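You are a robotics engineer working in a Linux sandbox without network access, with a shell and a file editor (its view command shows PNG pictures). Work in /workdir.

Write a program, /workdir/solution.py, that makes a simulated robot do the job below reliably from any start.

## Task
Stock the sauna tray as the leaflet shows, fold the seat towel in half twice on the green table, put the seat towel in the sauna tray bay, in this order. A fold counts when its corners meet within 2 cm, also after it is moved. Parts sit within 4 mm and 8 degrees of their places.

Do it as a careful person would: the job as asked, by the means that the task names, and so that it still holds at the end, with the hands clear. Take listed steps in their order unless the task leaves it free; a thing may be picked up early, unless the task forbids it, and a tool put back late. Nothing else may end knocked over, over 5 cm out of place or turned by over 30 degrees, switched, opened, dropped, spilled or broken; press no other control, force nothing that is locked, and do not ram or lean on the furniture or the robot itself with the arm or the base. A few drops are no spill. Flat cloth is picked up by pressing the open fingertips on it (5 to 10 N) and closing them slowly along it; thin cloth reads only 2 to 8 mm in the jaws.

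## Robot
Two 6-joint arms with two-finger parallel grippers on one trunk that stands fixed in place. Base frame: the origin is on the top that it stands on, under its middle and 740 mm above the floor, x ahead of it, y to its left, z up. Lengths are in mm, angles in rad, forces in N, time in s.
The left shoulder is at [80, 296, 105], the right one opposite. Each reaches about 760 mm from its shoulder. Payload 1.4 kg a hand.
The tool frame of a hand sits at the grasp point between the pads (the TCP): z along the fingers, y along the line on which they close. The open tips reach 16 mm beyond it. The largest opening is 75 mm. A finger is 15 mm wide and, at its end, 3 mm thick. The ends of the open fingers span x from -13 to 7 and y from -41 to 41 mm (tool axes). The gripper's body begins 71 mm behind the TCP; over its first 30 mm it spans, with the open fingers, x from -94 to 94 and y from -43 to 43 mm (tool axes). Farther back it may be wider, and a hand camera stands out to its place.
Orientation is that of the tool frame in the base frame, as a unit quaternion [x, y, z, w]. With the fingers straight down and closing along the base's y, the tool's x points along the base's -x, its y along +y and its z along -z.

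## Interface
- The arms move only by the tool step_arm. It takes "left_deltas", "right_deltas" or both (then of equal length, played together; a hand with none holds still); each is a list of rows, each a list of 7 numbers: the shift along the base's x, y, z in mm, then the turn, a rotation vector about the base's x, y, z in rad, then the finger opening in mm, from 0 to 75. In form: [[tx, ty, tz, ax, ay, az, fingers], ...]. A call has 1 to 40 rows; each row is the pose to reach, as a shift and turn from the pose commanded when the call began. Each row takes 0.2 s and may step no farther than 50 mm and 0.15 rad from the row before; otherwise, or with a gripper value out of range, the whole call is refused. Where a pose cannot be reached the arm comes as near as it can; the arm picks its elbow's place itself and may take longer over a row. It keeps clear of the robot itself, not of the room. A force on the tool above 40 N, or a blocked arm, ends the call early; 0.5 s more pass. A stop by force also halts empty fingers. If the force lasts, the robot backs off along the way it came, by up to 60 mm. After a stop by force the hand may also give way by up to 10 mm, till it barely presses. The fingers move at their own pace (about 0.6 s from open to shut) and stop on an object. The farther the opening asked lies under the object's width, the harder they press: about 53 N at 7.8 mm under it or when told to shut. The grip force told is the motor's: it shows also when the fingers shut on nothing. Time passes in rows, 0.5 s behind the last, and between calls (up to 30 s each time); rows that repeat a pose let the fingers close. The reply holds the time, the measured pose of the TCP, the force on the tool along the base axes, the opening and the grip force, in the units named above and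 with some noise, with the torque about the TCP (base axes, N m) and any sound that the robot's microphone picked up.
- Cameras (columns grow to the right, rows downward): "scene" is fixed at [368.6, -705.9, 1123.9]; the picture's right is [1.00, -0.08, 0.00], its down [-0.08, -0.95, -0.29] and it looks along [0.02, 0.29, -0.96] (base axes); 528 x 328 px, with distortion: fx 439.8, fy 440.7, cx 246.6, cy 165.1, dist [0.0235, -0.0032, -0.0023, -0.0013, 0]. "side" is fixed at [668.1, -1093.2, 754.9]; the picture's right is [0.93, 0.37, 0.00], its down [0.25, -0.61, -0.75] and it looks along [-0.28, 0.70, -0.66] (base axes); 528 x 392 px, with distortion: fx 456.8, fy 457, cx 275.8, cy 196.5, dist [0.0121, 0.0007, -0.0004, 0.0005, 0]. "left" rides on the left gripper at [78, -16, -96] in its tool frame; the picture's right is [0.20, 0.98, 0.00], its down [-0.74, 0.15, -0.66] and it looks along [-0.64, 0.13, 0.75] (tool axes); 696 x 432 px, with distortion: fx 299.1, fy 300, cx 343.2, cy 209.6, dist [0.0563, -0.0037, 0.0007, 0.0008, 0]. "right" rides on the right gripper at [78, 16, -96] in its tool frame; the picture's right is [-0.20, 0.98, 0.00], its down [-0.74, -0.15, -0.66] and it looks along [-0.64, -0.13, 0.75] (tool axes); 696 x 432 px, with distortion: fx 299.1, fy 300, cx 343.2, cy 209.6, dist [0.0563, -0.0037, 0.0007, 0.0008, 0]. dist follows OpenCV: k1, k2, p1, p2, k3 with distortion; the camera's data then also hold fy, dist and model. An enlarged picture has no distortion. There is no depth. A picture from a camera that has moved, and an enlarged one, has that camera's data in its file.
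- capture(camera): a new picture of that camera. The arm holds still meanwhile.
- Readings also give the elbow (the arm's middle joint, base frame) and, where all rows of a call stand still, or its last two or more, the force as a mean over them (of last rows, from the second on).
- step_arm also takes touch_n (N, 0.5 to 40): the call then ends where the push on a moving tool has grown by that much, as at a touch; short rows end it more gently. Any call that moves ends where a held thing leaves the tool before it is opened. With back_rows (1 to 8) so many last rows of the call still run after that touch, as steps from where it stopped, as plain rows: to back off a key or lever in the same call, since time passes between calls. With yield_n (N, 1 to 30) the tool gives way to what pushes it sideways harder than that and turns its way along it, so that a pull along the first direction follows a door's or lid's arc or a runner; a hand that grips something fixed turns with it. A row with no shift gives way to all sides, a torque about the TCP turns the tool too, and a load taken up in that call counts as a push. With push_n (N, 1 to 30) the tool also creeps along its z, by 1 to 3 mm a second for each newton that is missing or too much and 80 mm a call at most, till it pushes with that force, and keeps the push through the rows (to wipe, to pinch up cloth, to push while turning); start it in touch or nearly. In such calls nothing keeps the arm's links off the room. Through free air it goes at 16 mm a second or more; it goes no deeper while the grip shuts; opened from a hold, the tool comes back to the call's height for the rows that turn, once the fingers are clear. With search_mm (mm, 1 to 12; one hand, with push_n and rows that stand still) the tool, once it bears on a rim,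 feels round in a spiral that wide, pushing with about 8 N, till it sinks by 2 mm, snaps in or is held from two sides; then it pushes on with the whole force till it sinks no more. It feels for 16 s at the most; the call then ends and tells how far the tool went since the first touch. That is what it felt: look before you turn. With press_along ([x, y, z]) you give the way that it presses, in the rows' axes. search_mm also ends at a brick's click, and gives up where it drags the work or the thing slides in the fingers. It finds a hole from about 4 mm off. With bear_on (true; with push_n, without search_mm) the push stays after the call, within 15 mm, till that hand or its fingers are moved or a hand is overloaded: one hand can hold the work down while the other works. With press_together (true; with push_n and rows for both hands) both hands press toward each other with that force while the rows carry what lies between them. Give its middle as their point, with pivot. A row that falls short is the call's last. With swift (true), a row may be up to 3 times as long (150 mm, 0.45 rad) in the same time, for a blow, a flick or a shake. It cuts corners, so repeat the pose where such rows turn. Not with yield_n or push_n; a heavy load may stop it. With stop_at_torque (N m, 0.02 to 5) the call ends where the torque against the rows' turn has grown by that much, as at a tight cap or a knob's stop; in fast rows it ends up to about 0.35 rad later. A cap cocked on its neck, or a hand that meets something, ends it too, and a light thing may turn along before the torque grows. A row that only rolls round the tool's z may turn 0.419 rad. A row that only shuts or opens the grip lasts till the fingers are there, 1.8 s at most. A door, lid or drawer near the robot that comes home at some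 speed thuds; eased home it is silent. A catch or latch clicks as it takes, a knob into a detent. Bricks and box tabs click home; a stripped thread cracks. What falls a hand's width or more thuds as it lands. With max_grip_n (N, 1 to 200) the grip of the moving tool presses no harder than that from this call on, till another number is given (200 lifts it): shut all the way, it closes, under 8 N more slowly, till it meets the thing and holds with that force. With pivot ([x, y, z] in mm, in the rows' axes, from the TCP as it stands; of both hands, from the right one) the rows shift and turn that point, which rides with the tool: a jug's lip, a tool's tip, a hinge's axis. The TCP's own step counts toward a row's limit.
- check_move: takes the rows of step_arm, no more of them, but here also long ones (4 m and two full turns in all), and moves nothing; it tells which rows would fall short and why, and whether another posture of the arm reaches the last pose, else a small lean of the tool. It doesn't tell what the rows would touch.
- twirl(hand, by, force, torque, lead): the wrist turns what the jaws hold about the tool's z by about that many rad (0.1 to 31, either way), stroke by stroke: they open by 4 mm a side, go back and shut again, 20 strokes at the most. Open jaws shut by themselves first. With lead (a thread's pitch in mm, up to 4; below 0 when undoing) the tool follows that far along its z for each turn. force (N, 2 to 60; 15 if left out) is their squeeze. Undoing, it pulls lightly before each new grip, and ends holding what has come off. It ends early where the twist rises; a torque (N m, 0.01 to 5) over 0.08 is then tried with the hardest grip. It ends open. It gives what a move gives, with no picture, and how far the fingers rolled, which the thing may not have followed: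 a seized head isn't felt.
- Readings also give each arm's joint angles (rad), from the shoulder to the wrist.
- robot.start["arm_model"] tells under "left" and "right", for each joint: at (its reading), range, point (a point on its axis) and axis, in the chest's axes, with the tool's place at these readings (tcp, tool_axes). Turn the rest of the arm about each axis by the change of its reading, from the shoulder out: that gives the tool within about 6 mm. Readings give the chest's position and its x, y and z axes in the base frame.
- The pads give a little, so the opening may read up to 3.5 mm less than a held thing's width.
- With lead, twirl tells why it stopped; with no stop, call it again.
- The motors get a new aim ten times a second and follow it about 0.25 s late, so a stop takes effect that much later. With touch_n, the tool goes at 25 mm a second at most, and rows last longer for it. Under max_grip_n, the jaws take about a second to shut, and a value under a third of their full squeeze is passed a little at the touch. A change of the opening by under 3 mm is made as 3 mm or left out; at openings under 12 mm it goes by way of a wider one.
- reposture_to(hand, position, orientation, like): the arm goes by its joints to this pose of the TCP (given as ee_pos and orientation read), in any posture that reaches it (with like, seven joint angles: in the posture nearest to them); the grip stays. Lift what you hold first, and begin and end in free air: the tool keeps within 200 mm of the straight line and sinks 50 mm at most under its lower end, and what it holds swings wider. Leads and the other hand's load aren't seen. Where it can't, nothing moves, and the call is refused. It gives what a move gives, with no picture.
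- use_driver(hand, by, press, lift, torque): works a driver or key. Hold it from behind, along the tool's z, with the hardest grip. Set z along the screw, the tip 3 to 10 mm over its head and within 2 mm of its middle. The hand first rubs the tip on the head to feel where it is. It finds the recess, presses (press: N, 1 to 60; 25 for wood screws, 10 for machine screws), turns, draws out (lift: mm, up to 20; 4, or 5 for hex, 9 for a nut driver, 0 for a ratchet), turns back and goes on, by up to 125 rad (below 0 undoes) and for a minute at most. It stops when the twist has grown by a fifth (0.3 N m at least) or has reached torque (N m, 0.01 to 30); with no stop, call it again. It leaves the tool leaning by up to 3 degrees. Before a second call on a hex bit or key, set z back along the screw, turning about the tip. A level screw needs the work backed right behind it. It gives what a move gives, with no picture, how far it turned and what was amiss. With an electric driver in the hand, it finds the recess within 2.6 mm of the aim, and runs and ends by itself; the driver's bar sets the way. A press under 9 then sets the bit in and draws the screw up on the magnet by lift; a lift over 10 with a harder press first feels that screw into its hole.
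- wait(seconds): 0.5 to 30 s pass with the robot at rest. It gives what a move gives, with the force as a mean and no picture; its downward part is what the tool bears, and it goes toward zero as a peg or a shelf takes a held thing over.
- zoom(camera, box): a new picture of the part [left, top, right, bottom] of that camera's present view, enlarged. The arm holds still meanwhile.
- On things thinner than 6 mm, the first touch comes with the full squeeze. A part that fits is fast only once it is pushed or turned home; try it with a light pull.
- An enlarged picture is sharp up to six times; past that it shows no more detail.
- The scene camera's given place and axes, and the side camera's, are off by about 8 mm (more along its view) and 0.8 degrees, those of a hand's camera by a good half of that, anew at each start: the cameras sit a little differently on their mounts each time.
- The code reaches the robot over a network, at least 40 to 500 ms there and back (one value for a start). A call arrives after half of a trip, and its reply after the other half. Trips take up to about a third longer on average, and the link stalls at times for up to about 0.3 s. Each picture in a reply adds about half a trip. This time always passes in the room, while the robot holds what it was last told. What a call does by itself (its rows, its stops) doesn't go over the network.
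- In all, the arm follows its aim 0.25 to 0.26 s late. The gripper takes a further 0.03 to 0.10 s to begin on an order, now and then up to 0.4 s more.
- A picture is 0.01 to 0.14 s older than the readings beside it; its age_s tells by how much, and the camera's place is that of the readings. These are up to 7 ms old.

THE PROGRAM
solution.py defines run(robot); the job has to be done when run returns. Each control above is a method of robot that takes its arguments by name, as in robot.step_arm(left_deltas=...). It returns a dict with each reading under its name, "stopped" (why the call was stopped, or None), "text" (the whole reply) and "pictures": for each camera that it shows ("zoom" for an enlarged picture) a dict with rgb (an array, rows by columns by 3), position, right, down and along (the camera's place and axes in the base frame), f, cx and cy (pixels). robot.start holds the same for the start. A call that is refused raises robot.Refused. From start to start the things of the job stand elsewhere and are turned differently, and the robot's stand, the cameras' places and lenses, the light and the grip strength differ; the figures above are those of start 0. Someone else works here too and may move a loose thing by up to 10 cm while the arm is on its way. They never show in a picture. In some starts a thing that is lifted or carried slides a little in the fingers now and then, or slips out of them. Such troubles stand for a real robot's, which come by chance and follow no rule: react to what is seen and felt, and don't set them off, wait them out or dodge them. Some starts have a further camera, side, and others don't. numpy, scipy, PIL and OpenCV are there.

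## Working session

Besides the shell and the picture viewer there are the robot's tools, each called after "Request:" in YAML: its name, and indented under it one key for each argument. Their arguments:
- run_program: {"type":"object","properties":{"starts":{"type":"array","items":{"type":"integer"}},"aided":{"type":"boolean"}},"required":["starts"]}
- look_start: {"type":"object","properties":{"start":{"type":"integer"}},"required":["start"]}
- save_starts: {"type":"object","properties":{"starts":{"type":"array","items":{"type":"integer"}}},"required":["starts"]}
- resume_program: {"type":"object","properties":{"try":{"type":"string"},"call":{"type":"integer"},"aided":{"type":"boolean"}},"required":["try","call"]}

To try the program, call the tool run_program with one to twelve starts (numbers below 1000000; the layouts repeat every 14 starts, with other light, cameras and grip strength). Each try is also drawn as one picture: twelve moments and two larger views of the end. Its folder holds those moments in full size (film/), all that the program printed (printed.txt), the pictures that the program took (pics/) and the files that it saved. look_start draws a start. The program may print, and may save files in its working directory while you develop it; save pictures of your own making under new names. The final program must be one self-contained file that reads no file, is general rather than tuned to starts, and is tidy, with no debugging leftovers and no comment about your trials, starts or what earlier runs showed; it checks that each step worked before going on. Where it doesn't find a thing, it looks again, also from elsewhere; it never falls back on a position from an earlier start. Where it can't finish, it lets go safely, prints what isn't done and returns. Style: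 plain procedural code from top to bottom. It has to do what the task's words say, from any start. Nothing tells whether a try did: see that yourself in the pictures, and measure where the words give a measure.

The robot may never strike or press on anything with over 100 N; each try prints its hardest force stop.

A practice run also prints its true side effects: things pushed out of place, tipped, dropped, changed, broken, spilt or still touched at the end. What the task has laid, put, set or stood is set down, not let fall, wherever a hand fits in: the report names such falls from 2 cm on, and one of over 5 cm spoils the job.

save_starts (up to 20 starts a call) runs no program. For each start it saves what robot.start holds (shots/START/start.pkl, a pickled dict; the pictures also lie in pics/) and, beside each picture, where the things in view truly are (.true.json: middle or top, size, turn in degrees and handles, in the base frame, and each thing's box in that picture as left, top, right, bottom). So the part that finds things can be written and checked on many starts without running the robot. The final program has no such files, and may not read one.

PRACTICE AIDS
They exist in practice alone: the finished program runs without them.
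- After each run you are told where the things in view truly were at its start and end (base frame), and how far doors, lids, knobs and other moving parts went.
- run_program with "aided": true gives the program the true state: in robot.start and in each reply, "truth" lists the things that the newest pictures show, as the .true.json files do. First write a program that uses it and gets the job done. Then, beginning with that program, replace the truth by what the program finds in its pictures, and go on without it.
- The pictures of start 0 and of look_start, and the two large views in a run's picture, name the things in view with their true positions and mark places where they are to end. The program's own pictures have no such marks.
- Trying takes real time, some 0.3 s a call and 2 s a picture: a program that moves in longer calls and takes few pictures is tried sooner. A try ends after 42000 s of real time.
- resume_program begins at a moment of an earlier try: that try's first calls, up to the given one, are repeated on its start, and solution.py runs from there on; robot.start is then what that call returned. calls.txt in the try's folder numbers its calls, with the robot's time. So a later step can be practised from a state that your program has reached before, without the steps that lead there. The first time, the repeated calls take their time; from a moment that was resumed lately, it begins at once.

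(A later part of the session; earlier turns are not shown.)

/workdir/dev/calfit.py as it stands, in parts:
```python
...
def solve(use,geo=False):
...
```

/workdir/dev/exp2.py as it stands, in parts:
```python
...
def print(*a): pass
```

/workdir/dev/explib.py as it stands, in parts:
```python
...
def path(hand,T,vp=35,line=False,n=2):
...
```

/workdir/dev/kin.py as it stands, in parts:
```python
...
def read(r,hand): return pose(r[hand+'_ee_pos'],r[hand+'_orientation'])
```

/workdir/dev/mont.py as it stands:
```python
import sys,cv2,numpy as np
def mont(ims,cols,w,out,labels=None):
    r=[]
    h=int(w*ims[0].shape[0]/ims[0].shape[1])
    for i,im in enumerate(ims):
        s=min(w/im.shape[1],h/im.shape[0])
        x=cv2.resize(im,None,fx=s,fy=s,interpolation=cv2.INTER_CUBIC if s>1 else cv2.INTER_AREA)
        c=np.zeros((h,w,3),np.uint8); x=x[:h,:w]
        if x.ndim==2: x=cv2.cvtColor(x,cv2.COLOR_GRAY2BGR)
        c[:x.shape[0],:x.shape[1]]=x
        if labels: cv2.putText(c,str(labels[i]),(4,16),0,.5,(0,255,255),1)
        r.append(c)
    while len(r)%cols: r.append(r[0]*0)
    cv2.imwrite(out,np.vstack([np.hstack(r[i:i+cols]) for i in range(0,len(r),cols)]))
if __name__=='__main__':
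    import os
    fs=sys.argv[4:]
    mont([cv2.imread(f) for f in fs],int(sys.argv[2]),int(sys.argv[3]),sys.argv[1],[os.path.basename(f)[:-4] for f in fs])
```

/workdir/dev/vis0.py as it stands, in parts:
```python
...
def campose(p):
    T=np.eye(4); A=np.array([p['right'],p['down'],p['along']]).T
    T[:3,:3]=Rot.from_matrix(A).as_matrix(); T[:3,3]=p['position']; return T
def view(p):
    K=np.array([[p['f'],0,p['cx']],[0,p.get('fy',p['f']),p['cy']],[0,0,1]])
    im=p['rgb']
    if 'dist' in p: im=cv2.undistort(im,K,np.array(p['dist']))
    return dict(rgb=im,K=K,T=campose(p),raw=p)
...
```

Request:
run_program:
  starts: [0,4,12,15,22,37]
  aided: true

```text
start 0: the program ran to its end; ended at 94 s after 89 calls; force stops 0; side effects: none; picture: runs/009_start0/film.png
truly, at the start (base frame, mm): tar shampoo bottle middle [446.0, -172.0, 57.0], turned 150.0 degrees; lotion bottle middle [362.0, -381.0, 52.0], turned -80.0 degrees; birch scent bottle middle [277.0, -473.0, 49.0], turned 8.0 degrees; sauna honey bottle middle [161.0, -324.0, 40.0], turned -136.0 degrees; tar soap bar middle [194.0, -393.0, 35.0], turned -39.0 degrees; sauna sand timer middle [464.0, -266.0, 9.0], turned -49.0 degrees; nail brush middle [276.0, -357.0, 43.0], turned 11.0 degrees; pumice stone middle [342.0, -276.0, 38.0], turned -110.0 degrees; seat towel middle [214.0, -137.0, 21.0], its own corners [[191.0, -116.0, 3.0], [102.0, -80.0, 6.0], [129.0, -212.0, 8.0], [345.0, -72.0, 3.0]], 27% lying open; green table top [375.0, -191.0, 0.0], turned -45.0 degrees; sauna tray bay top [541.0, -463.0, 5.0], turned -45.0 degrees; sauna tray middle [502.0, -502.0, 15.0], turned -45.0 degrees
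truly, at the end (base frame, mm): tar shampoo bottle middle [446.0, -172.0, 57.0], turned 150.0 degrees; lotion bottle middle [362.0, -381.0, 52.0], turned -80.0 degrees; birch scent bottle middle [277.0, -473.0, 49.0], turned 8.0 degrees; sauna honey bottle middle [161.0, -324.0, 40.0], turned -136.0 degrees; tar soap bar middle [194.0, -393.0, 35.0], turned -39.0 degrees; sauna sand timer middle [464.0, -266.0, 9.0], turned -49.0 degrees; nail brush middle [276.0, -357.0, 43.0], turned 11.0 degrees; pumice stone middle [342.0, -276.0, 38.0], turned -110.0 degrees; seat towel middle [214.0, -137.0, 21.0], its own corners [[191.0, -116.0, 3.0], [102.0, -80.0, 6.0], [129.0, -212.0, 8.0], [345.0, -72.0, 3.0]], 27% lying open; green table top [375.0, -191.0, 0.0], turned -45.0 degrees; sauna tray bay top [541.0, -463.0, 5.0], turned -45.0 degrees

start 4: the program ran to its end; ended at 98 s after 89 calls; force stops 0; side effects: none; picture: runs/009_start4/film.png
truly, at the start (base frame, mm): tar shampoo bottle middle [276.0, -354.0, 57.0], turned 41.0 degrees; lotion bottle middle [181.0, -398.0, 52.0], turned 44.0 degrees; birch scent bottle middle [251.0, -510.0, 49.0], turned -149.0 degrees; sauna honey bottle middle [205.0, -336.0, 40.0], turned -26.0 degrees; tar soap bar middle [345.0, -394.0, 35.0], turned 67.0 degrees; sauna sand timer middle [434.0, -319.0, 9.0], turned -55.0 degrees; nail brush middle [361.0, -245.0, 43.0], turned -32.0 degrees; pumice stone middle [414.0, -196.0, 38.0], turned -63.0 degrees; seat towel middle [245.0, -123.0, 20.0], its own corners [[211.0, -122.0, 3.0], [119.0, -150.0, 8.0], [253.0, -246.0, 3.0], [328.0, 33.0, 3.0]], 31% lying open; green table top [375.0, -191.0, 0.0], turned -45.0 degrees; sauna tray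 bay top [541.0, -463.0, 5.0], turned -45.0 degrees; sauna tray middle [502.0, -502.0, 15.0], turned -45.0 degrees; leaflet middle [789.0, -281.0, 133.0], turned -49.0 degrees
truly, at the end (base frame, mm): tar shampoo bottle middle [276.0, -354.0, 57.0], turned 41.0 degrees; lotion bottle middle [181.0, -398.0, 52.0], turned 44.0 degrees; birch scent bottle middle [251.0, -510.0, 49.0], turned -149.0 degrees; sauna honey bottle middle [205.0, -336.0, 40.0], turned -26.0 degrees; tar soap bar middle [345.0, -394.0, 35.0], turned 67.0 degrees; sauna sand timer middle [434.0, -319.0, 9.0], turned -55.0 degrees; nail brush middle [361.0, -245.0, 43.0], turned -32.0 degrees; pumice stone middle [414.0, -196.0, 38.0], turned -63.0 degrees; seat towel middle [245.0, -123.0, 20.0], its own corners [[211.0, -122.0, 3.0], [119.0, -150.0, 8.0], [253.0, -246.0, 3.0], [328.0, 33.0, 3.0]], 31% lying open; sauna tray bay top [541.0, -463.0, 5.0], turned -45.0 degrees

start 12: the program ran to its end; ended at 115 s after 89 calls; force stops 0; side effects: none; picture: runs/009_start12/film.png
truly, at the start (base frame, mm): tar shampoo bottle middle [381.0, -262.0, 57.0], turned -43.0 degrees; lotion bottle middle [256.0, -347.0, 52.0], turned -31.0 degrees; birch scent bottle middle [262.0, -477.0, 49.0], turned -61.0 degrees; sauna honey bottle middle [157.0, -282.0, 40.0], turned -98.0 degrees; tar soap bar middle [334.0, -365.0, 35.0], turned -176.0 degrees; sauna sand timer middle [437.0, -307.0, 9.0], turned -49.0 degrees; nail brush middle [402.0, -199.0, 43.0], turned -82.0 degrees; pumice stone middle [128.0, -384.0, 38.0], turned 112.0 degrees; seat towel middle [240.0, -164.0, 21.0], its own corners [[210.0, -152.0, 3.0], [114.0, -163.0, 6.0], [216.0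, -281.0, 4.0], [318.0, -46.0, 3.0]], 28% lying open; green table top [375.0, -191.0, 0.0], turned -45.0 degrees; sauna tray bay top [541.0, -463.0, 5.0], turned -45.0 degrees; sauna tray middle [502.0, -502.0, 15.0], turned -45.0 degrees; leaflet middle [726.0, -233.0, 133.0], turned -46.0 degrees
truly, at the end (base frame, mm): tar shampoo bottle middle [381.0, -262.0, 57.0], turned -43.0 degrees; lotion bottle middle [256.0, -347.0, 52.0], turned -31.0 degrees; birch scent bottle middle [262.0, -477.0, 49.0], turned -61.0 degrees; sauna honey bottle middle [157.0, -282.0, 40.0], turned -98.0 degrees; tar soap bar middle [334.0, -365.0, 35.0], turned -176.0 degrees; sauna sand timer middle [437.0, -307.0, 9.0], turned -49.0 degrees; nail brush middle [402.0, -199.0, 43.0], turned -82.0 degrees; pumice stone middle [128.0, -384.0, 38.0], turned 112.0 degrees; seat towel middle [240.0, -164.0, 21.0], its own corners [[210.0, -152.0, 3.0], [114.0, -163.0, 6.0], [216.0, -281.0, 4.0], [318.0, -46.0, 3.0]], 28% lying open; green table top [375.0, -191.0, 0.0], turned -45.0 degrees; sauna tray bay top [541.0, -463.0, 5.0], turned -45.0 degrees; leaflet middle [726.0, -233.0, 133.0], turned -46.0 degrees

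start 15: the program ran to its end; ended at 91 s after 89 calls; force stops 0; side effects: none; picture: runs/009_start15/film.png
truly, at the start (base frame, mm): tar shampoo bottle middle [466.0, -176.0, 57.0], turned 115.0 degrees; lotion bottle middle [417.0, -241.0, 52.0], turned -8.0 degrees; birch scent bottle middle [280.0, -426.0, 49.0], turned 175.0 degrees; sauna honey bottle middle [140.0, -359.0, 40.0], turned -57.0 degrees; tar soap bar middle [357.0, -401.0, 35.0], turned -115.0 degrees; sauna sand timer middle [437.0, -313.0, 9.0], turned -37.0 degrees; nail brush middle [351.0, -314.0, 43.0], turned 159.0 degrees; pumice stone middle [233.0, -380.0, 38.0], turned -74.0 degrees; seat towel middle [233.0, -166.0, 21.0], its own corners [[197.0, -155.0, 3.0], [108.0, -168.0, 4.0], [208.0, -282.0, 5.0], [326.0, -29.0, 3.0]], 29% lying open; green table top [375.0, -191.0, 0.0], turned -45.0 degrees; sauna tray bay top [541.0, -463.0, 5.0], turned -45.0 degrees; sauna tray middle [502.0, -502.0, 15.0], turned -45.0 degrees
truly, at the end (base frame, mm): tar shampoo bottle middle [466.0, -176.0, 57.0], turned 115.0 degrees; lotion bottle middle [417.0, -241.0, 52.0], turned -8.0 degrees; birch scent bottle middle [280.0, -426.0, 49.0], turned 175.0 degrees; sauna honey bottle middle [140.0, -359.0, 40.0], turned -57.0 degrees; tar soap bar middle [357.0, -401.0, 35.0], turned -115.0 degrees; sauna sand timer middle [437.0, -313.0, 9.0], turned -37.0 degrees; nail brush middle [351.0, -314.0, 43.0], turned 159.0 degrees; pumice stone middle [233.0, -380.0, 38.0], turned -74.0 degrees; seat towel middle [233.0, -166.0, 21.0], its own corners [[197.0, -155.0, 3.0], [108.0, -168.0, 4.0], [208.0, -282.0, 5.0], [326.0, -29.0, 3.0]], 29% lying open;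 green table top [375.0, -191.0, 0.0], turned -45.0 degrees; sauna tray bay top [541.0, -463.0, 5.0], turned -45.0 degrees

start 22: the program ran to its end; ended at 105 s after 89 calls; force stops 0; side effects: none; picture: runs/009_start22/film.png
truly, at the start (base frame, mm): tar shampoo bottle middle [317.0, -431.0, 57.0], turned 14.0 degrees; lotion bottle middle [381.0, -381.0, 52.0], turned -130.0 degrees; birch scent bottle middle [232.0, -488.0, 49.0], turned -176.0 degrees; sauna honey bottle middle [282.0, -367.0, 40.0], turned -59.0 degrees; tar soap bar middle [173.0, -437.0, 35.0], turned 120.0 degrees; sauna sand timer middle [458.0, -277.0, 9.0], turned -51.0 degrees; nail brush middle [403.0, -198.0, 43.0], turned -158.0 degrees; pumice stone middle [154.0, -278.0, 38.0], turned 53.0 degrees; seat towel middle [223.0, -124.0, 20.0], its own corners [[189.0, -124.0, 3.0], [96.0, -152.0, 8.0], [230.0, -249.0, 3.0], [311.0, 32.0, 3.0]], 31% lying open; green table top [375.0, -191.0, 0.0], turned -45.0 degrees; sauna tray bay top [541.0, -463.0, 5.0], turned -45.0 degrees; sauna tray middle [502.0, -502.0, 15.0], turned -45.0 degrees; leaflet middle [717.0, -275.0, 133.0], turned -43.0 degrees
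truly, at the end (base frame, mm): tar shampoo bottle middle [317.0, -431.0, 57.0], turned 14.0 degrees; lotion bottle middle [381.0, -381.0, 52.0], turned -130.0 degrees; birch scent bottle middle [232.0, -488.0, 49.0], turned -176.0 degrees; sauna honey bottle middle [282.0, -367.0, 40.0], turned -59.0 degrees; tar soap bar middle [173.0, -437.0, 35.0], turned 120.0 degrees; sauna sand timer middle [458.0, -277.0, 9.0], turned -51.0 degrees; nail brush middle [403.0, -198.0, 43.0], turned -158.0 degrees; pumice stone middle [154.0, -278.0, 38.0], turned 53.0 degrees; seat towel middle [223.0, -124.0, 20.0], its own corners [[189.0, -124.0, 3.0], [96.0, -152.0, 8.0], [230.0, -249.0, 3.0], [311.0, 32.0, 3.0]], 31% lying open; green table top [375.0, -191.0, 0.0], turned -45.0 degrees; sauna tray bay top [541.0, -463.0, 5.0], turned -45.0 degrees; leaflet middle [717.0, -275.0, 133.0], turned -43.0 degrees

start 37: the program ran to its end; ended at 84 s after 89 calls; force stops 0; side effects: none; picture: runs/009_start37/film.png
truly, at the start (base frame, mm): tar shampoo bottle middle [397.0, -239.0, 57.0], turned 113.0 degrees; lotion bottle middle [373.0, -379.0, 52.0], turned -59.0 degrees; birch scent bottle middle [272.0, -360.0, 49.0], turned -129.0 degrees; sauna honey bottle middle [160.0, -397.0, 40.0], turned -115.0 degrees; tar soap bar middle [319.0, -405.0, 35.0], turned -28.0 degrees; sauna sand timer middle [459.0, -298.0, 9.0], turned -41.0 degrees; nail brush middle [357.0, -283.0, 43.0], turned -65.0 degrees; pumice stone middle [205.0, -317.0, 38.0], turned 137.0 degrees; seat towel middle [283.0, -120.0, 21.0], its own corners [[249.0, -109.0, 3.0], [158.0, -122.0, 5.0], [261.0, -235.0, 5.0], [357.0, 1.0, 3.0]], 28% lying open; green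 table top [375.0, -191.0, 0.0], turned -45.0 degrees; sauna tray bay top [541.0, -463.0, 5.0], turned -45.0 degrees; sauna tray middle [502.0, -502.0, 15.0], turned -45.0 degrees; leaflet middle [726.0, -247.0, 133.0], turned -36.0 degrees
truly, at the end (base frame, mm): tar shampoo bottle middle [397.0, -239.0, 57.0], turned 113.0 degrees; lotion bottle middle [373.0, -379.0, 52.0], turned -59.0 degrees; birch scent bottle middle [272.0, -360.0, 49.0], turned -129.0 degrees; sauna honey bottle middle [160.0, -397.0, 40.0], turned -115.0 degrees; tar soap bar middle [319.0, -405.0, 35.0], turned -28.0 degrees; sauna sand timer middle [459.0, -298.0, 9.0], turned -41.0 degrees; nail brush middle [357.0, -283.0, 43.0], turned -65.0 degrees; pumice stone middle [205.0, -317.0, 38.0], turned 137.0 degrees; seat towel middle [283.0, -120.0, 21.0], its own corners [[249.0, -109.0, 3.0], [158.0, -122.0, 5.0], [261.0, -235.0, 5.0], [357.0, 1.0, 3.0]], 28% lying open; green table top [375.0, -191.0, 0.0], turned -45.0 degrees; sauna tray bay top [541.0, -463.0, 5.0], turned -45.0 degrees; leaflet middle [726.0, -247.0, 133.0], turned -36.0 degrees
```

```bash
cd /workdir; ls runs; du -sh runs; df -h . | tail -1
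```

```text
002_start3
003_start3
004_start3
005_start3
006_start3
007_start3
008_start3
009_start0
009_start12
009_start15
009_start22
009_start37
009_start4
451M	runs
/dev/vda        252G  1.9G   80G   3% /
```

```bash
cd /workdir
mkdir -p dev/src; cat > dev/src/10_geometry.py <<'EOF'
"""Stock the sauna tray, fold the seat towel in half twice and lay it in the tray's bay.

Lengths are in mm, angles in rad. A pose is a 4 x 4 matrix; most helpers also take stacks of them.
"""
from types import SimpleNamespace

import cv2
import numpy as np
from numpy.linalg import inv, norm
from scipy.optimize import least_squares
from scipy.spatial.transform import Rotation


# ---------------------------------------------------------------- poses

def turn(axis, angle):
    """A rotation about x, y or z (axis 0, 1 or 2)."""
    angle = np.asarray(angle, float)
    i, j = (axis + 1) % 3, (axis + 2) % 3
    T = np.zeros(angle.shape + (4, 4))
    T[..., axis, axis] = T[..., 3, 3] = 1
    T[..., i, i] = T[..., j, j] = np.cos(angle)
    T[..., j, i] = np.sin(angle)
    T[..., i, j] = -np.sin(angle)
    return T


def shift(x, y, z):
    point = np.stack(np.broadcast_arrays(x, y, z), -1)
    T = np.tile(np.eye(4), point.shape[:-1] + (1, 1))
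    T[..., :3, 3] = point
    return T


def to_pose(vector):
    """The pose for a shift and a rotation vector."""
    vector = np.asarray(vector, float)
    T = shift(vector[..., 0], vector[..., 1], vector[..., 2])
    T[..., :3, :3] = Rotation.from_rotvec(vector[..., 3:].reshape(-1, 3)).as_matrix().reshape(T[..., :3, :3].shape)
    return T


def to_vector(T):
    rotation = Rotation.from_matrix(T[..., :3, :3].reshape(-1, 3, 3)).as_rotvec()
    return np.concatenate([T[..., :3, 3], rotation.reshape(T.shape[:-2] + (3,))], -1)


def apply(T, points):
    return points @ np.swapaxes(T[..., :3, :3], -1, -2) + T[..., None, :3, 3]


def unit(vector):
    return vector / np.maximum(norm(vector, axis=-1, keepdims=True), 1e-9)


def heading(vector):
    return np.arctan2(vector[..., 1], vector[..., 0])


def grid(*axes):
    """Every combination of the given values, one in a row."""
    return np.stack(np.meshgrid(*axes, indexing="ij"), -1).reshape(-1, len(axes)).astype(float)


def blend(start, end, steps):
    """Poses on the straight line from start to end, both included."""
    share = np.linspace(0, 1, steps + 1)[:, None]
    poses = to_pose(share * to_vector(inv(start) @ end))
    return start @ poses


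# ---------------------------------------------------------------- the arms

SIDE = {"left": -1.0, "right": 1.0}
JOINT_LOW = np.array([-2.583, -1.536, 0.5, -1.536, 0.1, -2.059])
JOINT_HIGH = np.array([3.019, 2.059, 3.054, 1.536, 3.04, 2.059])
UPPER_ARM, FOREARM, WRIST_DROP, TOOL_OFFSET = 264.0, (245.0, 60.0), 74.0, (44.0, 166.3)
DOWN = turn(1, np.pi)


def arm_foot(hand):
    return np.array([60.0, -300.0 * SIDE[hand], 105.0])


def links(hand, q):
    """The poses of upper arm, forearm, wrist and tool for the joint angles q."""
    side = SIDE[hand]
    upper = shift(*arm_foot(hand)) @ turn(2, side * q[..., 0]) @ shift(20, 0, 0) @ turn(1, q[..., 1])
    fore = upper @ shift(0, 0, UPPER_ARM) @ turn(1, q[..., 2] - np.pi / 2)
    wrist = fore @ shift(FOREARM[0], 0, FOREARM[1]) @ turn(1, q[..., 3] - np.pi / 2)
    tool = wrist @ shift(0, 0, -WRIST_DROP) @ turn(0, side * (np.pi / 2 - q[..., 4])) @ turn(2, -side * q[..., 5])
    return upper, fore, wrist, tool @ shift(-TOOL_OFFSET[0], 0, -TOOL_OFFSET[1]) @ DOWN


def inverse_kinematics(hand, T):
    """The elbow-up joint angles for a tool pose; NaN where it is out of reach."""
    side = SIDE[hand]
    wrist = T[..., :3, :] @ np.array([-TOOL_OFFSET[0], 0, -TOOL_OFFSET[1], 1]) - arm_foot(hand)
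    yaw = heading(wrist)
    M = turn(2, -yaw) @ T @ DOWN
    pitch = np.arctan2(M[..., 0, 2], M[..., 2, 2])
    sway = np.arcsin(np.clip(M[..., 1, 2], -1, 1))
    roll = np.arctan2(M[..., 1, 0], M[..., 1, 1])
    out = norm(wrist[..., :2], axis=-1) - 20 + WRIST_DROP * np.sin(pitch)
    up = wrist[..., 2] + WRIST_DROP * np.cos(pitch)
    fore = norm(FOREARM)
    cosine = (out ** 2 + up ** 2 - UPPER_ARM ** 2 - fore ** 2) / (2 * UPPER_ARM * fore)
    bend = np.arccos(np.where(abs(cosine) < 1, cosine, np.nan))
    shoulder = np.arctan2(out, up) - np.arctan2(fore * np.sin(bend), UPPER_ARM + fore * np.cos(bend))
    elbow = bend + np.arctan2(FOREARM[1], FOREARM[0])
    return np.stack([side * yaw, shoulder, elbow, pitch - shoulder - elbow + np.pi,
                     np.pi / 2 + side * sway, -side * roll], -1)


def joint_room(q):
    """How far the joints stay from their limits."""
    return np.nan_to_num(np.minimum(q - JOINT_LOW, JOINT_HIGH - q).min(-1), nan=-1.0)


def tool_at(point, yaw, tilt, roll=0.0):
    """Fingers down at a point, tipped forward by tilt towards the heading yaw, then rolled."""
    point = np.asarray(point, float)
    place = shift(point[..., 0], point[..., 1], point[..., 2])
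    return place @ turn(2, yaw) @ turn(1, -np.asarray(tilt)) @ turn(2, roll) @ DOWN
EOF
cat > dev/src/20_things.py <<'EOF'


# ---------------------------------------------------------------- the things

# Colours relative to the table's green: log(red / green), log(blue / green), log(brightness).
COLOURS = {
    "table": (0.0, 0.0, 0.0),
    "brown glass": (0.8, -0.2, -0.7),
    "black": (0.25, 0.2, -0.8),
    "white": (0.2, 0.25, 0.5),
    "label": (0.2, 0.15, 0.5),
    "blue": (-0.3, 0.7, 0.1),
    "green": (-0.5, -0.3, -0.2),
    "yellow": (0.3, -0.8, 0.3),
    "orange": (0.55, -0.9, 0.2),
    "brown cap": (0.7, -0.2, -0.2),
    "soap": (0.45, 0.15, -0.5),
    "wood": (0.35, -0.05, 0.4),
    "bristle": (0.25, 0.05, 0.3),
    "pink": (0.9, 0.4, 0.3),
    "stone": (0.2, 0.25, 0.1),
    "insert": (0.45, 0.15, -0.3),
    "tray": (0.6, -0.2, 0.15),
    "paper": (0.2, 0.25, 0.55),
}
COLOUR_INDEX = {name: i for i, name in enumerate(COLOURS)}


def rounded_box(size, radius, low=0.0):
    """Vertices of a box with rounded edges that stands on the height low."""
    size = np.array(size, float)
    directions = unit(grid([0, 0.5, 1], [0, 0.5, 1], [0, 0.5, 1])[1:])
    corner = size / 2 - radius + radius * directions
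    return np.vstack([corner * sign for sign in grid([-1, 1], [-1, 1], [-1, 1])]) + [0, 0, low + size[2] / 2]


def rings(profile, count=48):
    """Vertices of a solid of revolution, from its (radius, height) pairs."""
    angle = np.arange(count) * 2 * np.pi / count
    return np.vstack([np.c_[r * np.cos(angle), r * np.sin(angle), np.full(count, z)] for r, z in profile])


def box_skin(size, paint, step):
    """Rows of point, normal, area and colour that cover an upright box."""
    rows = []
    for axis in range(3):
        counts = [1 if i == axis else max(2, round(size[i] / step)) for i in range(3)]
        face = grid(*[(np.arange(n) + 0.5) / n - 0.5 for n in counts]) * size + [0, 0, size[2] / 2]
        area = np.prod(size) / size[axis] / len(face)
        for normal in (np.eye(3)[axis], -np.eye(3)[axis]):
            rows += [[*p, *normal, area, COLOUR_INDEX[paint(*p)]] for p in face + normal * size[axis] / 2]
    return np.array(rows)


def box_part(size, radius, paint, pocket, turns):
    """A box-shaped part; turns are the headings in its pocket that look the same."""
    return SimpleNamespace(size=np.array(size, float), round=False, pieces=[rounded_box(size, radius)],
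                           skin=box_skin(size, paint, 7), pocket=pocket, turns=np.array(turns))


def bottle_part(width, height, label, body, cap, pocket):
    r, neck, shoulder = width / 2, height - 18.0, height - 30.0
    bands = [(0, 0, r, 0, body), (r, 0, r, label[0], body), (r, label[0], r, label[1], "label"),
             (r, label[1], r, shoulder, body), (r, shoulder, 10.5, neck, body),
             (10.5, neck, 10.5, height, cap), (10.5, height, 0, height, cap)]
    rows = []
    for r0, z0, r1, z1, colour in bands:
        length = np.hypot(r1 - r0, z1 - z0)
        count = int(np.ceil(length / 10))
        for share, angle in grid((np.arange(count) + 0.5) / count, np.arange(10) * np.pi / 5):
            radius, out = r0 + share * (r1 - r0), np.array([np.cos(angle), np.sin(angle)])
            rows.append([*radius * out, z0 + share * (z1 - z0), *out * (z1 - z0) / length, (r0 - r1) / length,
                         radius * np.pi / 5 * length / count, COLOUR_INDEX[colour]])
    pieces = [rings([(r - 1.5, 0), (r, 1.5), (r, shoulder), (10.5, neck)]), rings([(10.5, neck), (10.5, height)])]
    return SimpleNamespace(size=np.array([width, width, height], float), round=True, pieces=pieces,
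                           skin=np.array(rows), pocket=pocket, turns=np.arange(24) * np.pi / 12)


def timer_paint(x, y, z):
    if y > -8.9 or abs(x) > 5 or not 42 < z < 123:
        return "wood"
    return "pink" if z < 77 else "white"


# The parts in the order of the leaflet's steps, each with its pocket in the tray's frame.
PARTS = {
    "pumice stone": box_part((42, 20, 75), 4, lambda x, y, z: "stone", (-96, -87), (0, np.pi)),
    "nail brush": box_part((34, 24, 85), 2, lambda x, y, z: "wood" if y > 0 else "bristle", (-32.5, -87), (0,)),
    "soap": box_part((50, 24, 70), 4, lambda x, y, z: "soap", (92.5, -87), (0, np.pi)),
    "sand timer": box_part((30, 18, 130), 2, timer_paint, (26, -87), (0,)),
    "tar bottle": bottle_part(38, 113, (36, 66), "brown glass", "black", (98.5, -147)),
    "birch bottle": bottle_part(29, 98, (24, 54), "green", "yellow", (33, -147)),
    "honey bottle": bottle_part(41, 80, (8, 38), "orange", "brown cap", (-30.5, -147)),
    "lotion bottle": bottle_part(34, 103, (28, 58), "white", "blue", (-96.5, -147)),
}

# The tray's frame: origin under its middle, y from the pockets towards the bay.
TRAY_SIZE, TRAY_FLOOR, BAY_EDGE = (270.0, 360.0, 30.0), 5.0, -62.0
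TRAY = SimpleNamespace(pieces=[rounded_box(TRAY_SIZE, 0)],
                       skin=box_skin(TRAY_SIZE, lambda x, y, z: "insert" if y < BAY_EDGE else "tray", 25))


def edge_line(start, end, step):
    """Rows of point and direction along a straight edge."""
    start, end = np.array(start, float), np.array(end, float)
    count = max(2, int(norm(end - start) / step))
    share = (np.arange(count)[:, None] + 0.5) / count
    return np.c_[start + share * (end - start), np.tile(unit(end - start), (count, 1))]


def edge_frame(x, y, z, width, depth, step):
    corners = np.array([[-1, -1, 0], [1, -1, 0], [1, 1, 0], [-1, 1, 0]]) * [width / 2, depth / 2, 0] + [x, y, z]
    return np.vstack([edge_line(corners[i - 1], corners[i], step) for i in range(4)])


def tray_edges():
    """The tray's rim and the mouths of its pockets, which are 2 mm wider than their parts."""
    width, depth, top = TRAY_SIZE
    rows = [edge_frame(0, 0, top, width, depth, 8), edge_line((-width / 2, BAY_EDGE, top), (width / 2, BAY_EDGE, top), 8)]
    for part in PARTS.values():
        if part.round:
            mouth = rings([(part.size[0] / 2 + 1, 0)], 28)
            rows.append(np.c_[mouth + [*part.pocket, top], np.cross([0, 0, 1], unit(mouth))])
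        else:
            rows.append(edge_frame(*part.pocket, top, *part.size[:2] + 2, 4))
    return np.vstack(rows)


TRAY_EDGES = tray_edges()
EOF
cat > dev/src/30_vision.py <<'EOF'


# ---------------------------------------------------------------- pictures

def make_view(picture):
    """A picture without distortion, with its lens, its given pose and its colours relative to the table's."""
    lens = np.array([[picture["f"], 0, picture["cx"]], [0, picture.get("fy", picture["f"]), picture["cy"]], [0, 0, 1]])
    rgb = picture["rgb"]
    if "dist" in picture:
        rgb = cv2.undistort(rgb, lens, np.array(picture["dist"], float))
    rgb = cv2.GaussianBlur(rgb.astype(np.float32), (0, 0), 0.7)
    pose = shift(*picture["position"])
    pose[:3, :3] = Rotation.from_matrix(np.array([picture["right"], picture["down"], picture["along"]]).T).as_matrix()
    log = np.log(rgb + 8)
    colour = np.dstack([log[..., 0] - log[..., 1], log[..., 2] - log[..., 1], log.mean(2)])
    green = (colour[..., 0] < -0.06) & (colour[..., 1] < -0.12) & (colour[..., 2] > 3.6)
    colour -= np.median(colour[green], 0) if green.mean() > 0.01 else np.array([-0.2, -0.3, 4.8], np.float32)
    return SimpleNamespace(rgb=rgb, lens=lens, pose=pose, colour=colour, size=np.array(rgb.shape[1::-1]),
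                           hidden=np.zeros(rgb.shape[:2], np.uint8))


def to_pixels(view, points):
    """Pixels of points that are given in the camera's frame."""
    return points[..., :2] / np.maximum(points[..., 2:], 1) * view.lens.diagonal()[:2] + view.lens[:2, 2]


def project(view, points):
    return to_pixels(view, apply(inv(view.pose), np.asarray(points, float)))


def unproject(view, pixels, height):
    """Where the pixels' rays meet a level plane."""
    flat = (np.asarray(pixels, float) - view.lens[:2, 2]) / view.lens.diagonal()[:2]
    rays = np.concatenate([flat, np.ones_like(flat[..., :1])], -1) @ view.pose[:3, :3].T
    return view.pose[:3, 3] + rays * (height - view.pose[2, 3]) / np.minimum(rays[..., 2:], -1e-3)


def sample(image, pixels, outside=0):
    rows = pixels.reshape(-1, pixels.shape[-2], 2).astype(np.float32)
    values = [cv2.remap(image, block, None, cv2.INTER_LINEAR, borderValue=(outside,) * 4)
              for block in np.split(rows, range(30000, len(rows), 30000))]
    return np.concatenate(values).reshape(pixels.shape[:-1] + image.shape[2:])


def hide(view, points, margin=3):
    """Mark the picture as covered by the convex body with these vertices."""
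    local = apply(inv(view.pose), points)
    if (local[:, 2] > 5).sum() > 2:
        hull = cv2.convexHull(np.clip(to_pixels(view, local[local[:, 2] > 5]), -9000, 9000).astype(np.int32))
        cv2.fillConvexPoly(view.hidden, hull, 1)
        cv2.polylines(view.hidden, [hull], True, 1, 2 * margin)


def in_sight(view, pixels):
    return sample(view.hidden.astype(np.float32), pixels, 1) < 0.01


def likeness(view, name):
    """From 0 to 1, how much each pixel looks like the named colour in any light or shade."""
    target = np.array(COLOURS[name], np.float32)
    spread = 0.07 + 0.22 * norm(target[:2] - GREY)
    distance = (((view.colour - target) / np.float32([spread, spread, 0.45])) ** 2).sum(2)
    return 1 / (1 + (distance / 3) ** 2)


def colour_scores(view, thing, poses):
    """For each pose, how well the thing's colours are found inside its outline and not round it."""
    colours = thing.skin[:, 7].astype(int)
    maps = {i: likeness(view, list(COLOURS)[i]) for i in set(colours)}
    local = inv(view.pose) @ poses
    points = apply(local, thing.skin[:, :3])
    pixels = to_pixels(view, points)
    normals = thing.skin[:, 3:6] @ np.swapaxes(local[:, :3, :3], 1, 2)
    facing = np.maximum(-(normals * unit(points)).sum(-1), 0) * thing.skin[:, 6]
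    seen = facing * in_sight(view, pixels)
    inside = sum((sample(maps[i], pixels[:, colours == i]) * seen[:, colours == i]).sum(1) for i in maps)
    inside = inside / (seen.sum(1) + 0.4 * (facing - seen).sum(1))

    around = rings([(1, 0)], 12)[:, :2]
    extreme = np.take_along_axis(pixels, (pixels @ around.T).argmax(1)[..., None], 1)
    margin = np.sqrt(thing.skin[:, 6].mean()) * view.lens[0, 0] / np.maximum(points[:, :1, 2:], 20)
    ring = extreme + margin * around
    ring = np.hstack([ring + share * (np.roll(ring, 1, 1) - ring) for share in (0, 0.25, 0.5, 0.75)])
    same = np.max(list(maps.values()), 0) * (1 - view.hidden)
    return inside - 0.6 * sample(same, ring, 0.2).mean(1)


def best_by_colour(view, thing, poses, spread):
    """The best of the poses, improved by a shrinking search across the table and in heading."""
    scores = colour_scores(view, thing, poses)
    pose, score = poses[scores.argmax()], scores.max()
    steps = grid(*[(-1, -0.5, 0, 0.5, 1)] * 3) * [spread[0], spread[0], spread[1]]
    for scale in (1, 0.5, 0.25):
        x, y, yaw = (steps * scale).T
        poses = shift(pose[0, 3] + x, pose[1, 3] + y, 0) @ turn(2, yaw) @ shift(-pose[0, 3], -pose[1, 3], 0) @ pose
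        scores = colour_scores(view, thing, poses)
        pose, score = poses[scores.argmax()], scores.max()
    return pose, score


def outline(view, thing, pose):
    """Rows of point and direction, in the thing's frame, along its outline in the view."""
    local = inv(view.pose) @ pose
    flat = [to_pixels(view, apply(local, piece)).astype(np.float32) for piece in thing.pieces]
    hulls = [cv2.convexHull(pixels, returnPoints=False)[:, 0] for pixels in flat]
    rows = []
    for i, piece in enumerate(thing.pieces):
        loop = piece[np.r_[hulls[i], hulls[i][0]]]
        along = np.r_[0, np.cumsum(norm(np.diff(to_pixels(view, apply(local, loop)), axis=0), axis=1))]
        at = np.linspace(0, along[-1], 120 if i == 0 else 40, endpoint=False)
        points = np.stack([np.interp(at, along, axis) for axis in loop.T], 1)
        directions = unit(np.diff(loop, axis=0))[np.searchsorted(along, at, "right") - 1]
        others = [flat[j][hulls[j]] for j in range(len(flat)) if j != i]
        free = [all(cv2.pointPolygonTest(other, (float(u), float(v)), True) < -1 for other in others)
                for u, v in to_pixels(view, apply(local, points))]
        rows.append(np.c_[points, directions][free])
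    return np.vstack(rows)


def edge_pixels(view, edges, pose):
    """The edges' pixels and their unit directions along and across."""
    pixels = project(view, apply(pose, edges[:, :3]))
    along = unit(project(view, apply(pose, edges[:, :3] + 0.1 * edges[:, 3:])) - pixels)
    return pixels, along, along[:, ::-1] * [1, -1]


def best_by_edges(view, edges, poses, blur):
    """Of poses that lie close together, the one whose edges fall on the picture's."""
    image = cv2.GaussianBlur(np.log(view.rgb + 12), (0, 0), blur)
    gx, gy = blur * cv2.Sobel(image, -1, 1, 0), blur * cv2.Sobel(image, -1, 0, 1)
    xx, xy, yy = (gx * gx).sum(2), (gx * gy).sum(2), (gy * gy).sum(2)
    field = np.dstack([xx - yy, 2 * xy]) * ((1 - view.hidden) / (xx + yy + 0.3))[..., None]
    angle = 2 * heading(edge_pixels(view, edges, poses[len(poses) // 2])[2])
    found = sample(field, project(view, apply(poses, edges[:, :3])))
    return poses[(found[..., 0] @ np.cos(angle) + found[..., 1] @ np.sin(angle)).argmax()]


def fit_edges(view, edges_at, pose, doubt, reach):
    """Move a pose till its edges lie on the picture's, searching about reach pixels across them.

    doubt is the pose's covariance beforehand, in its own frame. Gives the pose, the information
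    that the picture holds about it, and the share of the edges in sight that was found.
    """
    start = pose
    for width in np.geomspace(reach, 1, 10):
        edges = edges_at(pose)
        pixels, along, across = edge_pixels(view, edges, pose)
        steps = np.arange(-2.5 * width - 1.5, 2.5 * width + 1.6, 0.5)
        lines = pixels[:, None] + across[:, None] * steps[:, None]
        profile = sum(sample(view.rgb, lines + k * along[:, None]) for k in (-2, 0, 2)) / 3
        slope = norm(profile[:, 2:] - profile[:, :-2], axis=2) / np.sqrt(profile.mean((1, 2)) + 10)[:, None]
        before, middle, after = slope[:, :-2], slope[:, 1:-1], slope[:, 2:]
        peaks = (middle >= before) * (middle >= after) * np.sqrt(middle) * np.exp(-0.5 * (steps[2:-2] / width) ** 2)
        best = np.arange(len(edges)), peaks.argmax(1)
        bend = np.minimum(before[best] - 2 * middle[best] + after[best], -1e-6)
        offset = steps[2:-2][best[1]] + np.clip(0.25 * (before[best] - after[best]) / bend, -0.5, 0.5)
        seen = in_sight(view, lines[:, [0, -1]]).all(1)
        weight = seen * (peaks[best] > 0) * np.minimum(middle[best] / 0.7, 1) ** 2 / (1 + (1.5 * offset / width) ** 2)
        nudged = project(view, apply(pose @ to_pose(np.eye(6) * 1e-4), edges[:, :3]))
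        jacobian = ((nudged - pixels) * across).sum(-1).T / 1e-4
        information = jacobian.T @ (jacobian * weight[:, None]) / width
        pull = jacobian.T @ (weight * offset) / width - inv(doubt) @ to_vector(inv(start) @ pose)
        pose = pose @ to_pose(np.linalg.solve(information + inv(doubt), pull))
    return pose, information, weight.sum() / max(seen.sum(), 20)


def doubt_about(pose, centre, shifts, turns):
    """The covariance, in the pose's frame, of shifts along and turns about the axes of the pose centre."""
    spread = np.r_[np.broadcast_to(shifts, 3), np.broadcast_to(turns, 3)]
    moves = to_vector(inv(pose) @ centre @ to_pose(np.diag(spread) * 1e-3) @ inv(centre) @ pose) * 1e3
    return moves.T @ moves
EOF
sed -i 's/^COLOUR_INDEX = /GREY = np.array([0.2, 0.28], np.float32)\nCOLOUR_INDEX = /' dev/src/20_things.py
cat > dev/load.py <<'EOF'
import glob,pickle,sys,json,time
sys.path.insert(0,'/workdir/dev')
for _f in sorted(glob.glob('/workdir/dev/src/*.py')): exec(compile(open(_f).read(),_f,'exec'))
from mont import mont
np.set_printoptions(precision=2,suppress=True,linewidth=170)
NAMES={'pumice stone':'pumice stone','nail brush':'nail brush','soap':'tar soap bar','sand timer':'sauna sand timer','tar bottle':'tar shampoo bottle','birch bottle':'birch scent bottle','honey bottle':'sauna honey bottle','lotion bottle':'lotion bottle'}
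TRUE_TRAY=shift(502,-502,0)@turn(2,-np.pi/4)
def true_pose(t):
    return shift(*t['centre'])@turn(2,np.radians(t['yaw']))@turn(0,-np.radians(t['tilt']))@shift(0,0,-t['size'][2]/2)
def bgr(v): return np.clip(v.rgb[:,:,::-1],0,255).astype(np.uint8).copy()
def dots(im,u,c=(0,0,255),r=1):
    for p in np.reshape(u,(-1,2)):
        if abs(p).max()<5000: cv2.circle(im,(int(p[0]*16),int(p[1]*16)),r*12,c,-1,cv2.LINE_AA,4)
def pic(r): return list(r['pictures'].values())[0]
DATA=sorted(glob.glob('/workdir/runs/009_*/log.pkl'))
EOF
cat > dev/t1.py <<'EOF'
exec(open('dev/load.py').read())
ims=[];cols={}
for f in DATA:
    L=pickle.load(open(f,'rb'));tr={t['name']:t for t in L['start']['truth']}
    v=make_view(pic(L['tray']))
    P,s=best_by_colour(v,TRAY,TRUE_TRAY[None],(24,.06))
    P,H,sh=fit_edges(v,lambda p:TRAY_EDGES,P,doubt_about(P,v.pose,6,.012)+doubt_about(P,P,(30,30,.01),(1e-5,1e-5,.05)),6)
    print(f[14:30],s.round(2),sh.round(2),to_vector(inv(TRUE_TRAY)@P)*[1,1,1,57,57,57])
    cam=TRUE_TRAY@inv(P)@v.pose
    def grab(v,part,P):
        loc=apply(inv(v.pose)@P,part.skin[:,:3]);fac=-((part.skin[:,3:6]@(inv(v.pose)@P)[:3,:3].T)*unit(loc)).sum(1)
        c=sample(v.colour,to_pixels(v,loc)[None])[0]
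        for i in set(part.skin[:,7].astype(int)):
            m=(part.skin[:,7]==i)&(fac>.2)
            if m.any(): cols.setdefault(list(COLOURS)[i],[]).append(np.median(c[m],0))
    grab(v,TRAY,P)
    for n,part in PARTS.items():
        v=make_view(pic(L[NAMES[n]]));v.pose=cam;T=true_pose(tr[NAMES[n]])
        P,H,sh=fit_edges(v,lambda p:outline(v,part,p),T,doubt_about(T,shift(*T[:3,3]),(3,3,1),(.005,.005,.05)),4)
        grab(v,part,P)
        if f.endswith(('start22/log.pkl','start4/log.pkl')):
            im=bgr(v);dots(im,project(v,apply(P,outline(v,part,P)[:,:3])));u=project(v,[tr[NAMES[n]]['centre']])[0].astype(int)
            ims.append(im[14:314,max(u[0]-150,0):u[0]+150])
for k,c in cols.items(): print(k,np.median(c,0),np.std(c,0))
mont(ims,4,400,'tmp/a.png')
EOF
python3 dev/t1.py
```

```text
009_start0/log.p 0.75 0.88 [-4.43 18.58  1.36  0.86  0.01  0.16]
009_start12/log. 0.77 0.94 [-15.37  -8.92  13.84  -0.27   0.28  -0.5 ]
009_start15/log. 0.85 0.87 [11.92 -0.41 -3.42 -0.21 -0.47 -0.66]
009_start22/log. 0.79 0.9 [-13.74  19.27  -5.68   0.6   -0.01  -0.7 ]
009_start37/log. 0.84 0.82 [ -4.78  22.92 -17.17   0.41   0.43  -0.33]
009_start4/log.p 0.78 0.41 [ -7.65  23.51 -11.    -1.87   1.34   0.91]
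tray [ 0.49 -0.16  0.  ] [0.02 0.02 0.05]
insert [ 0.35  0.1  -0.38] [0.05 0.02 0.09]
stone [0.16 0.19 0.14] [0.06 0.06 0.22]
wood [ 0.26 -0.04  0.48] [0.06 0.03 0.24]
bristle [0.2  0.03 0.22] [0.04 0.04 0.14]
soap [ 0.31  0.09 -0.62] [0.02 0.05 0.26]
white [0.13 0.23 0.67] [0.04 0.05 0.2 ]
pink [0.82 0.42 0.33] [0.06 0.04 0.06]
brown glass [ 0.43 -0.1  -0.48] [0.06 0.05 0.04]
black [ 0.26  0.16 -0.53] [0.05 0.01 0.32]
label [0.17 0.13 0.44] [0.07 0.08 0.3 ]
green [-0.24 -0.33 -0.2 ] [0.13 0.11 0.28]
yellow [ 0.32 -0.84  0.17] [0.12 0.32 0.1 ]
orange [ 0.48 -0.65 -0.16] [0.04 0.21 0.09]
brown cap [ 0.59 -0.23 -0.25] [0.22 0.13 0.06]
blue [-0.29  0.67  0.11] [0.12 0.26 0.1 ]
```

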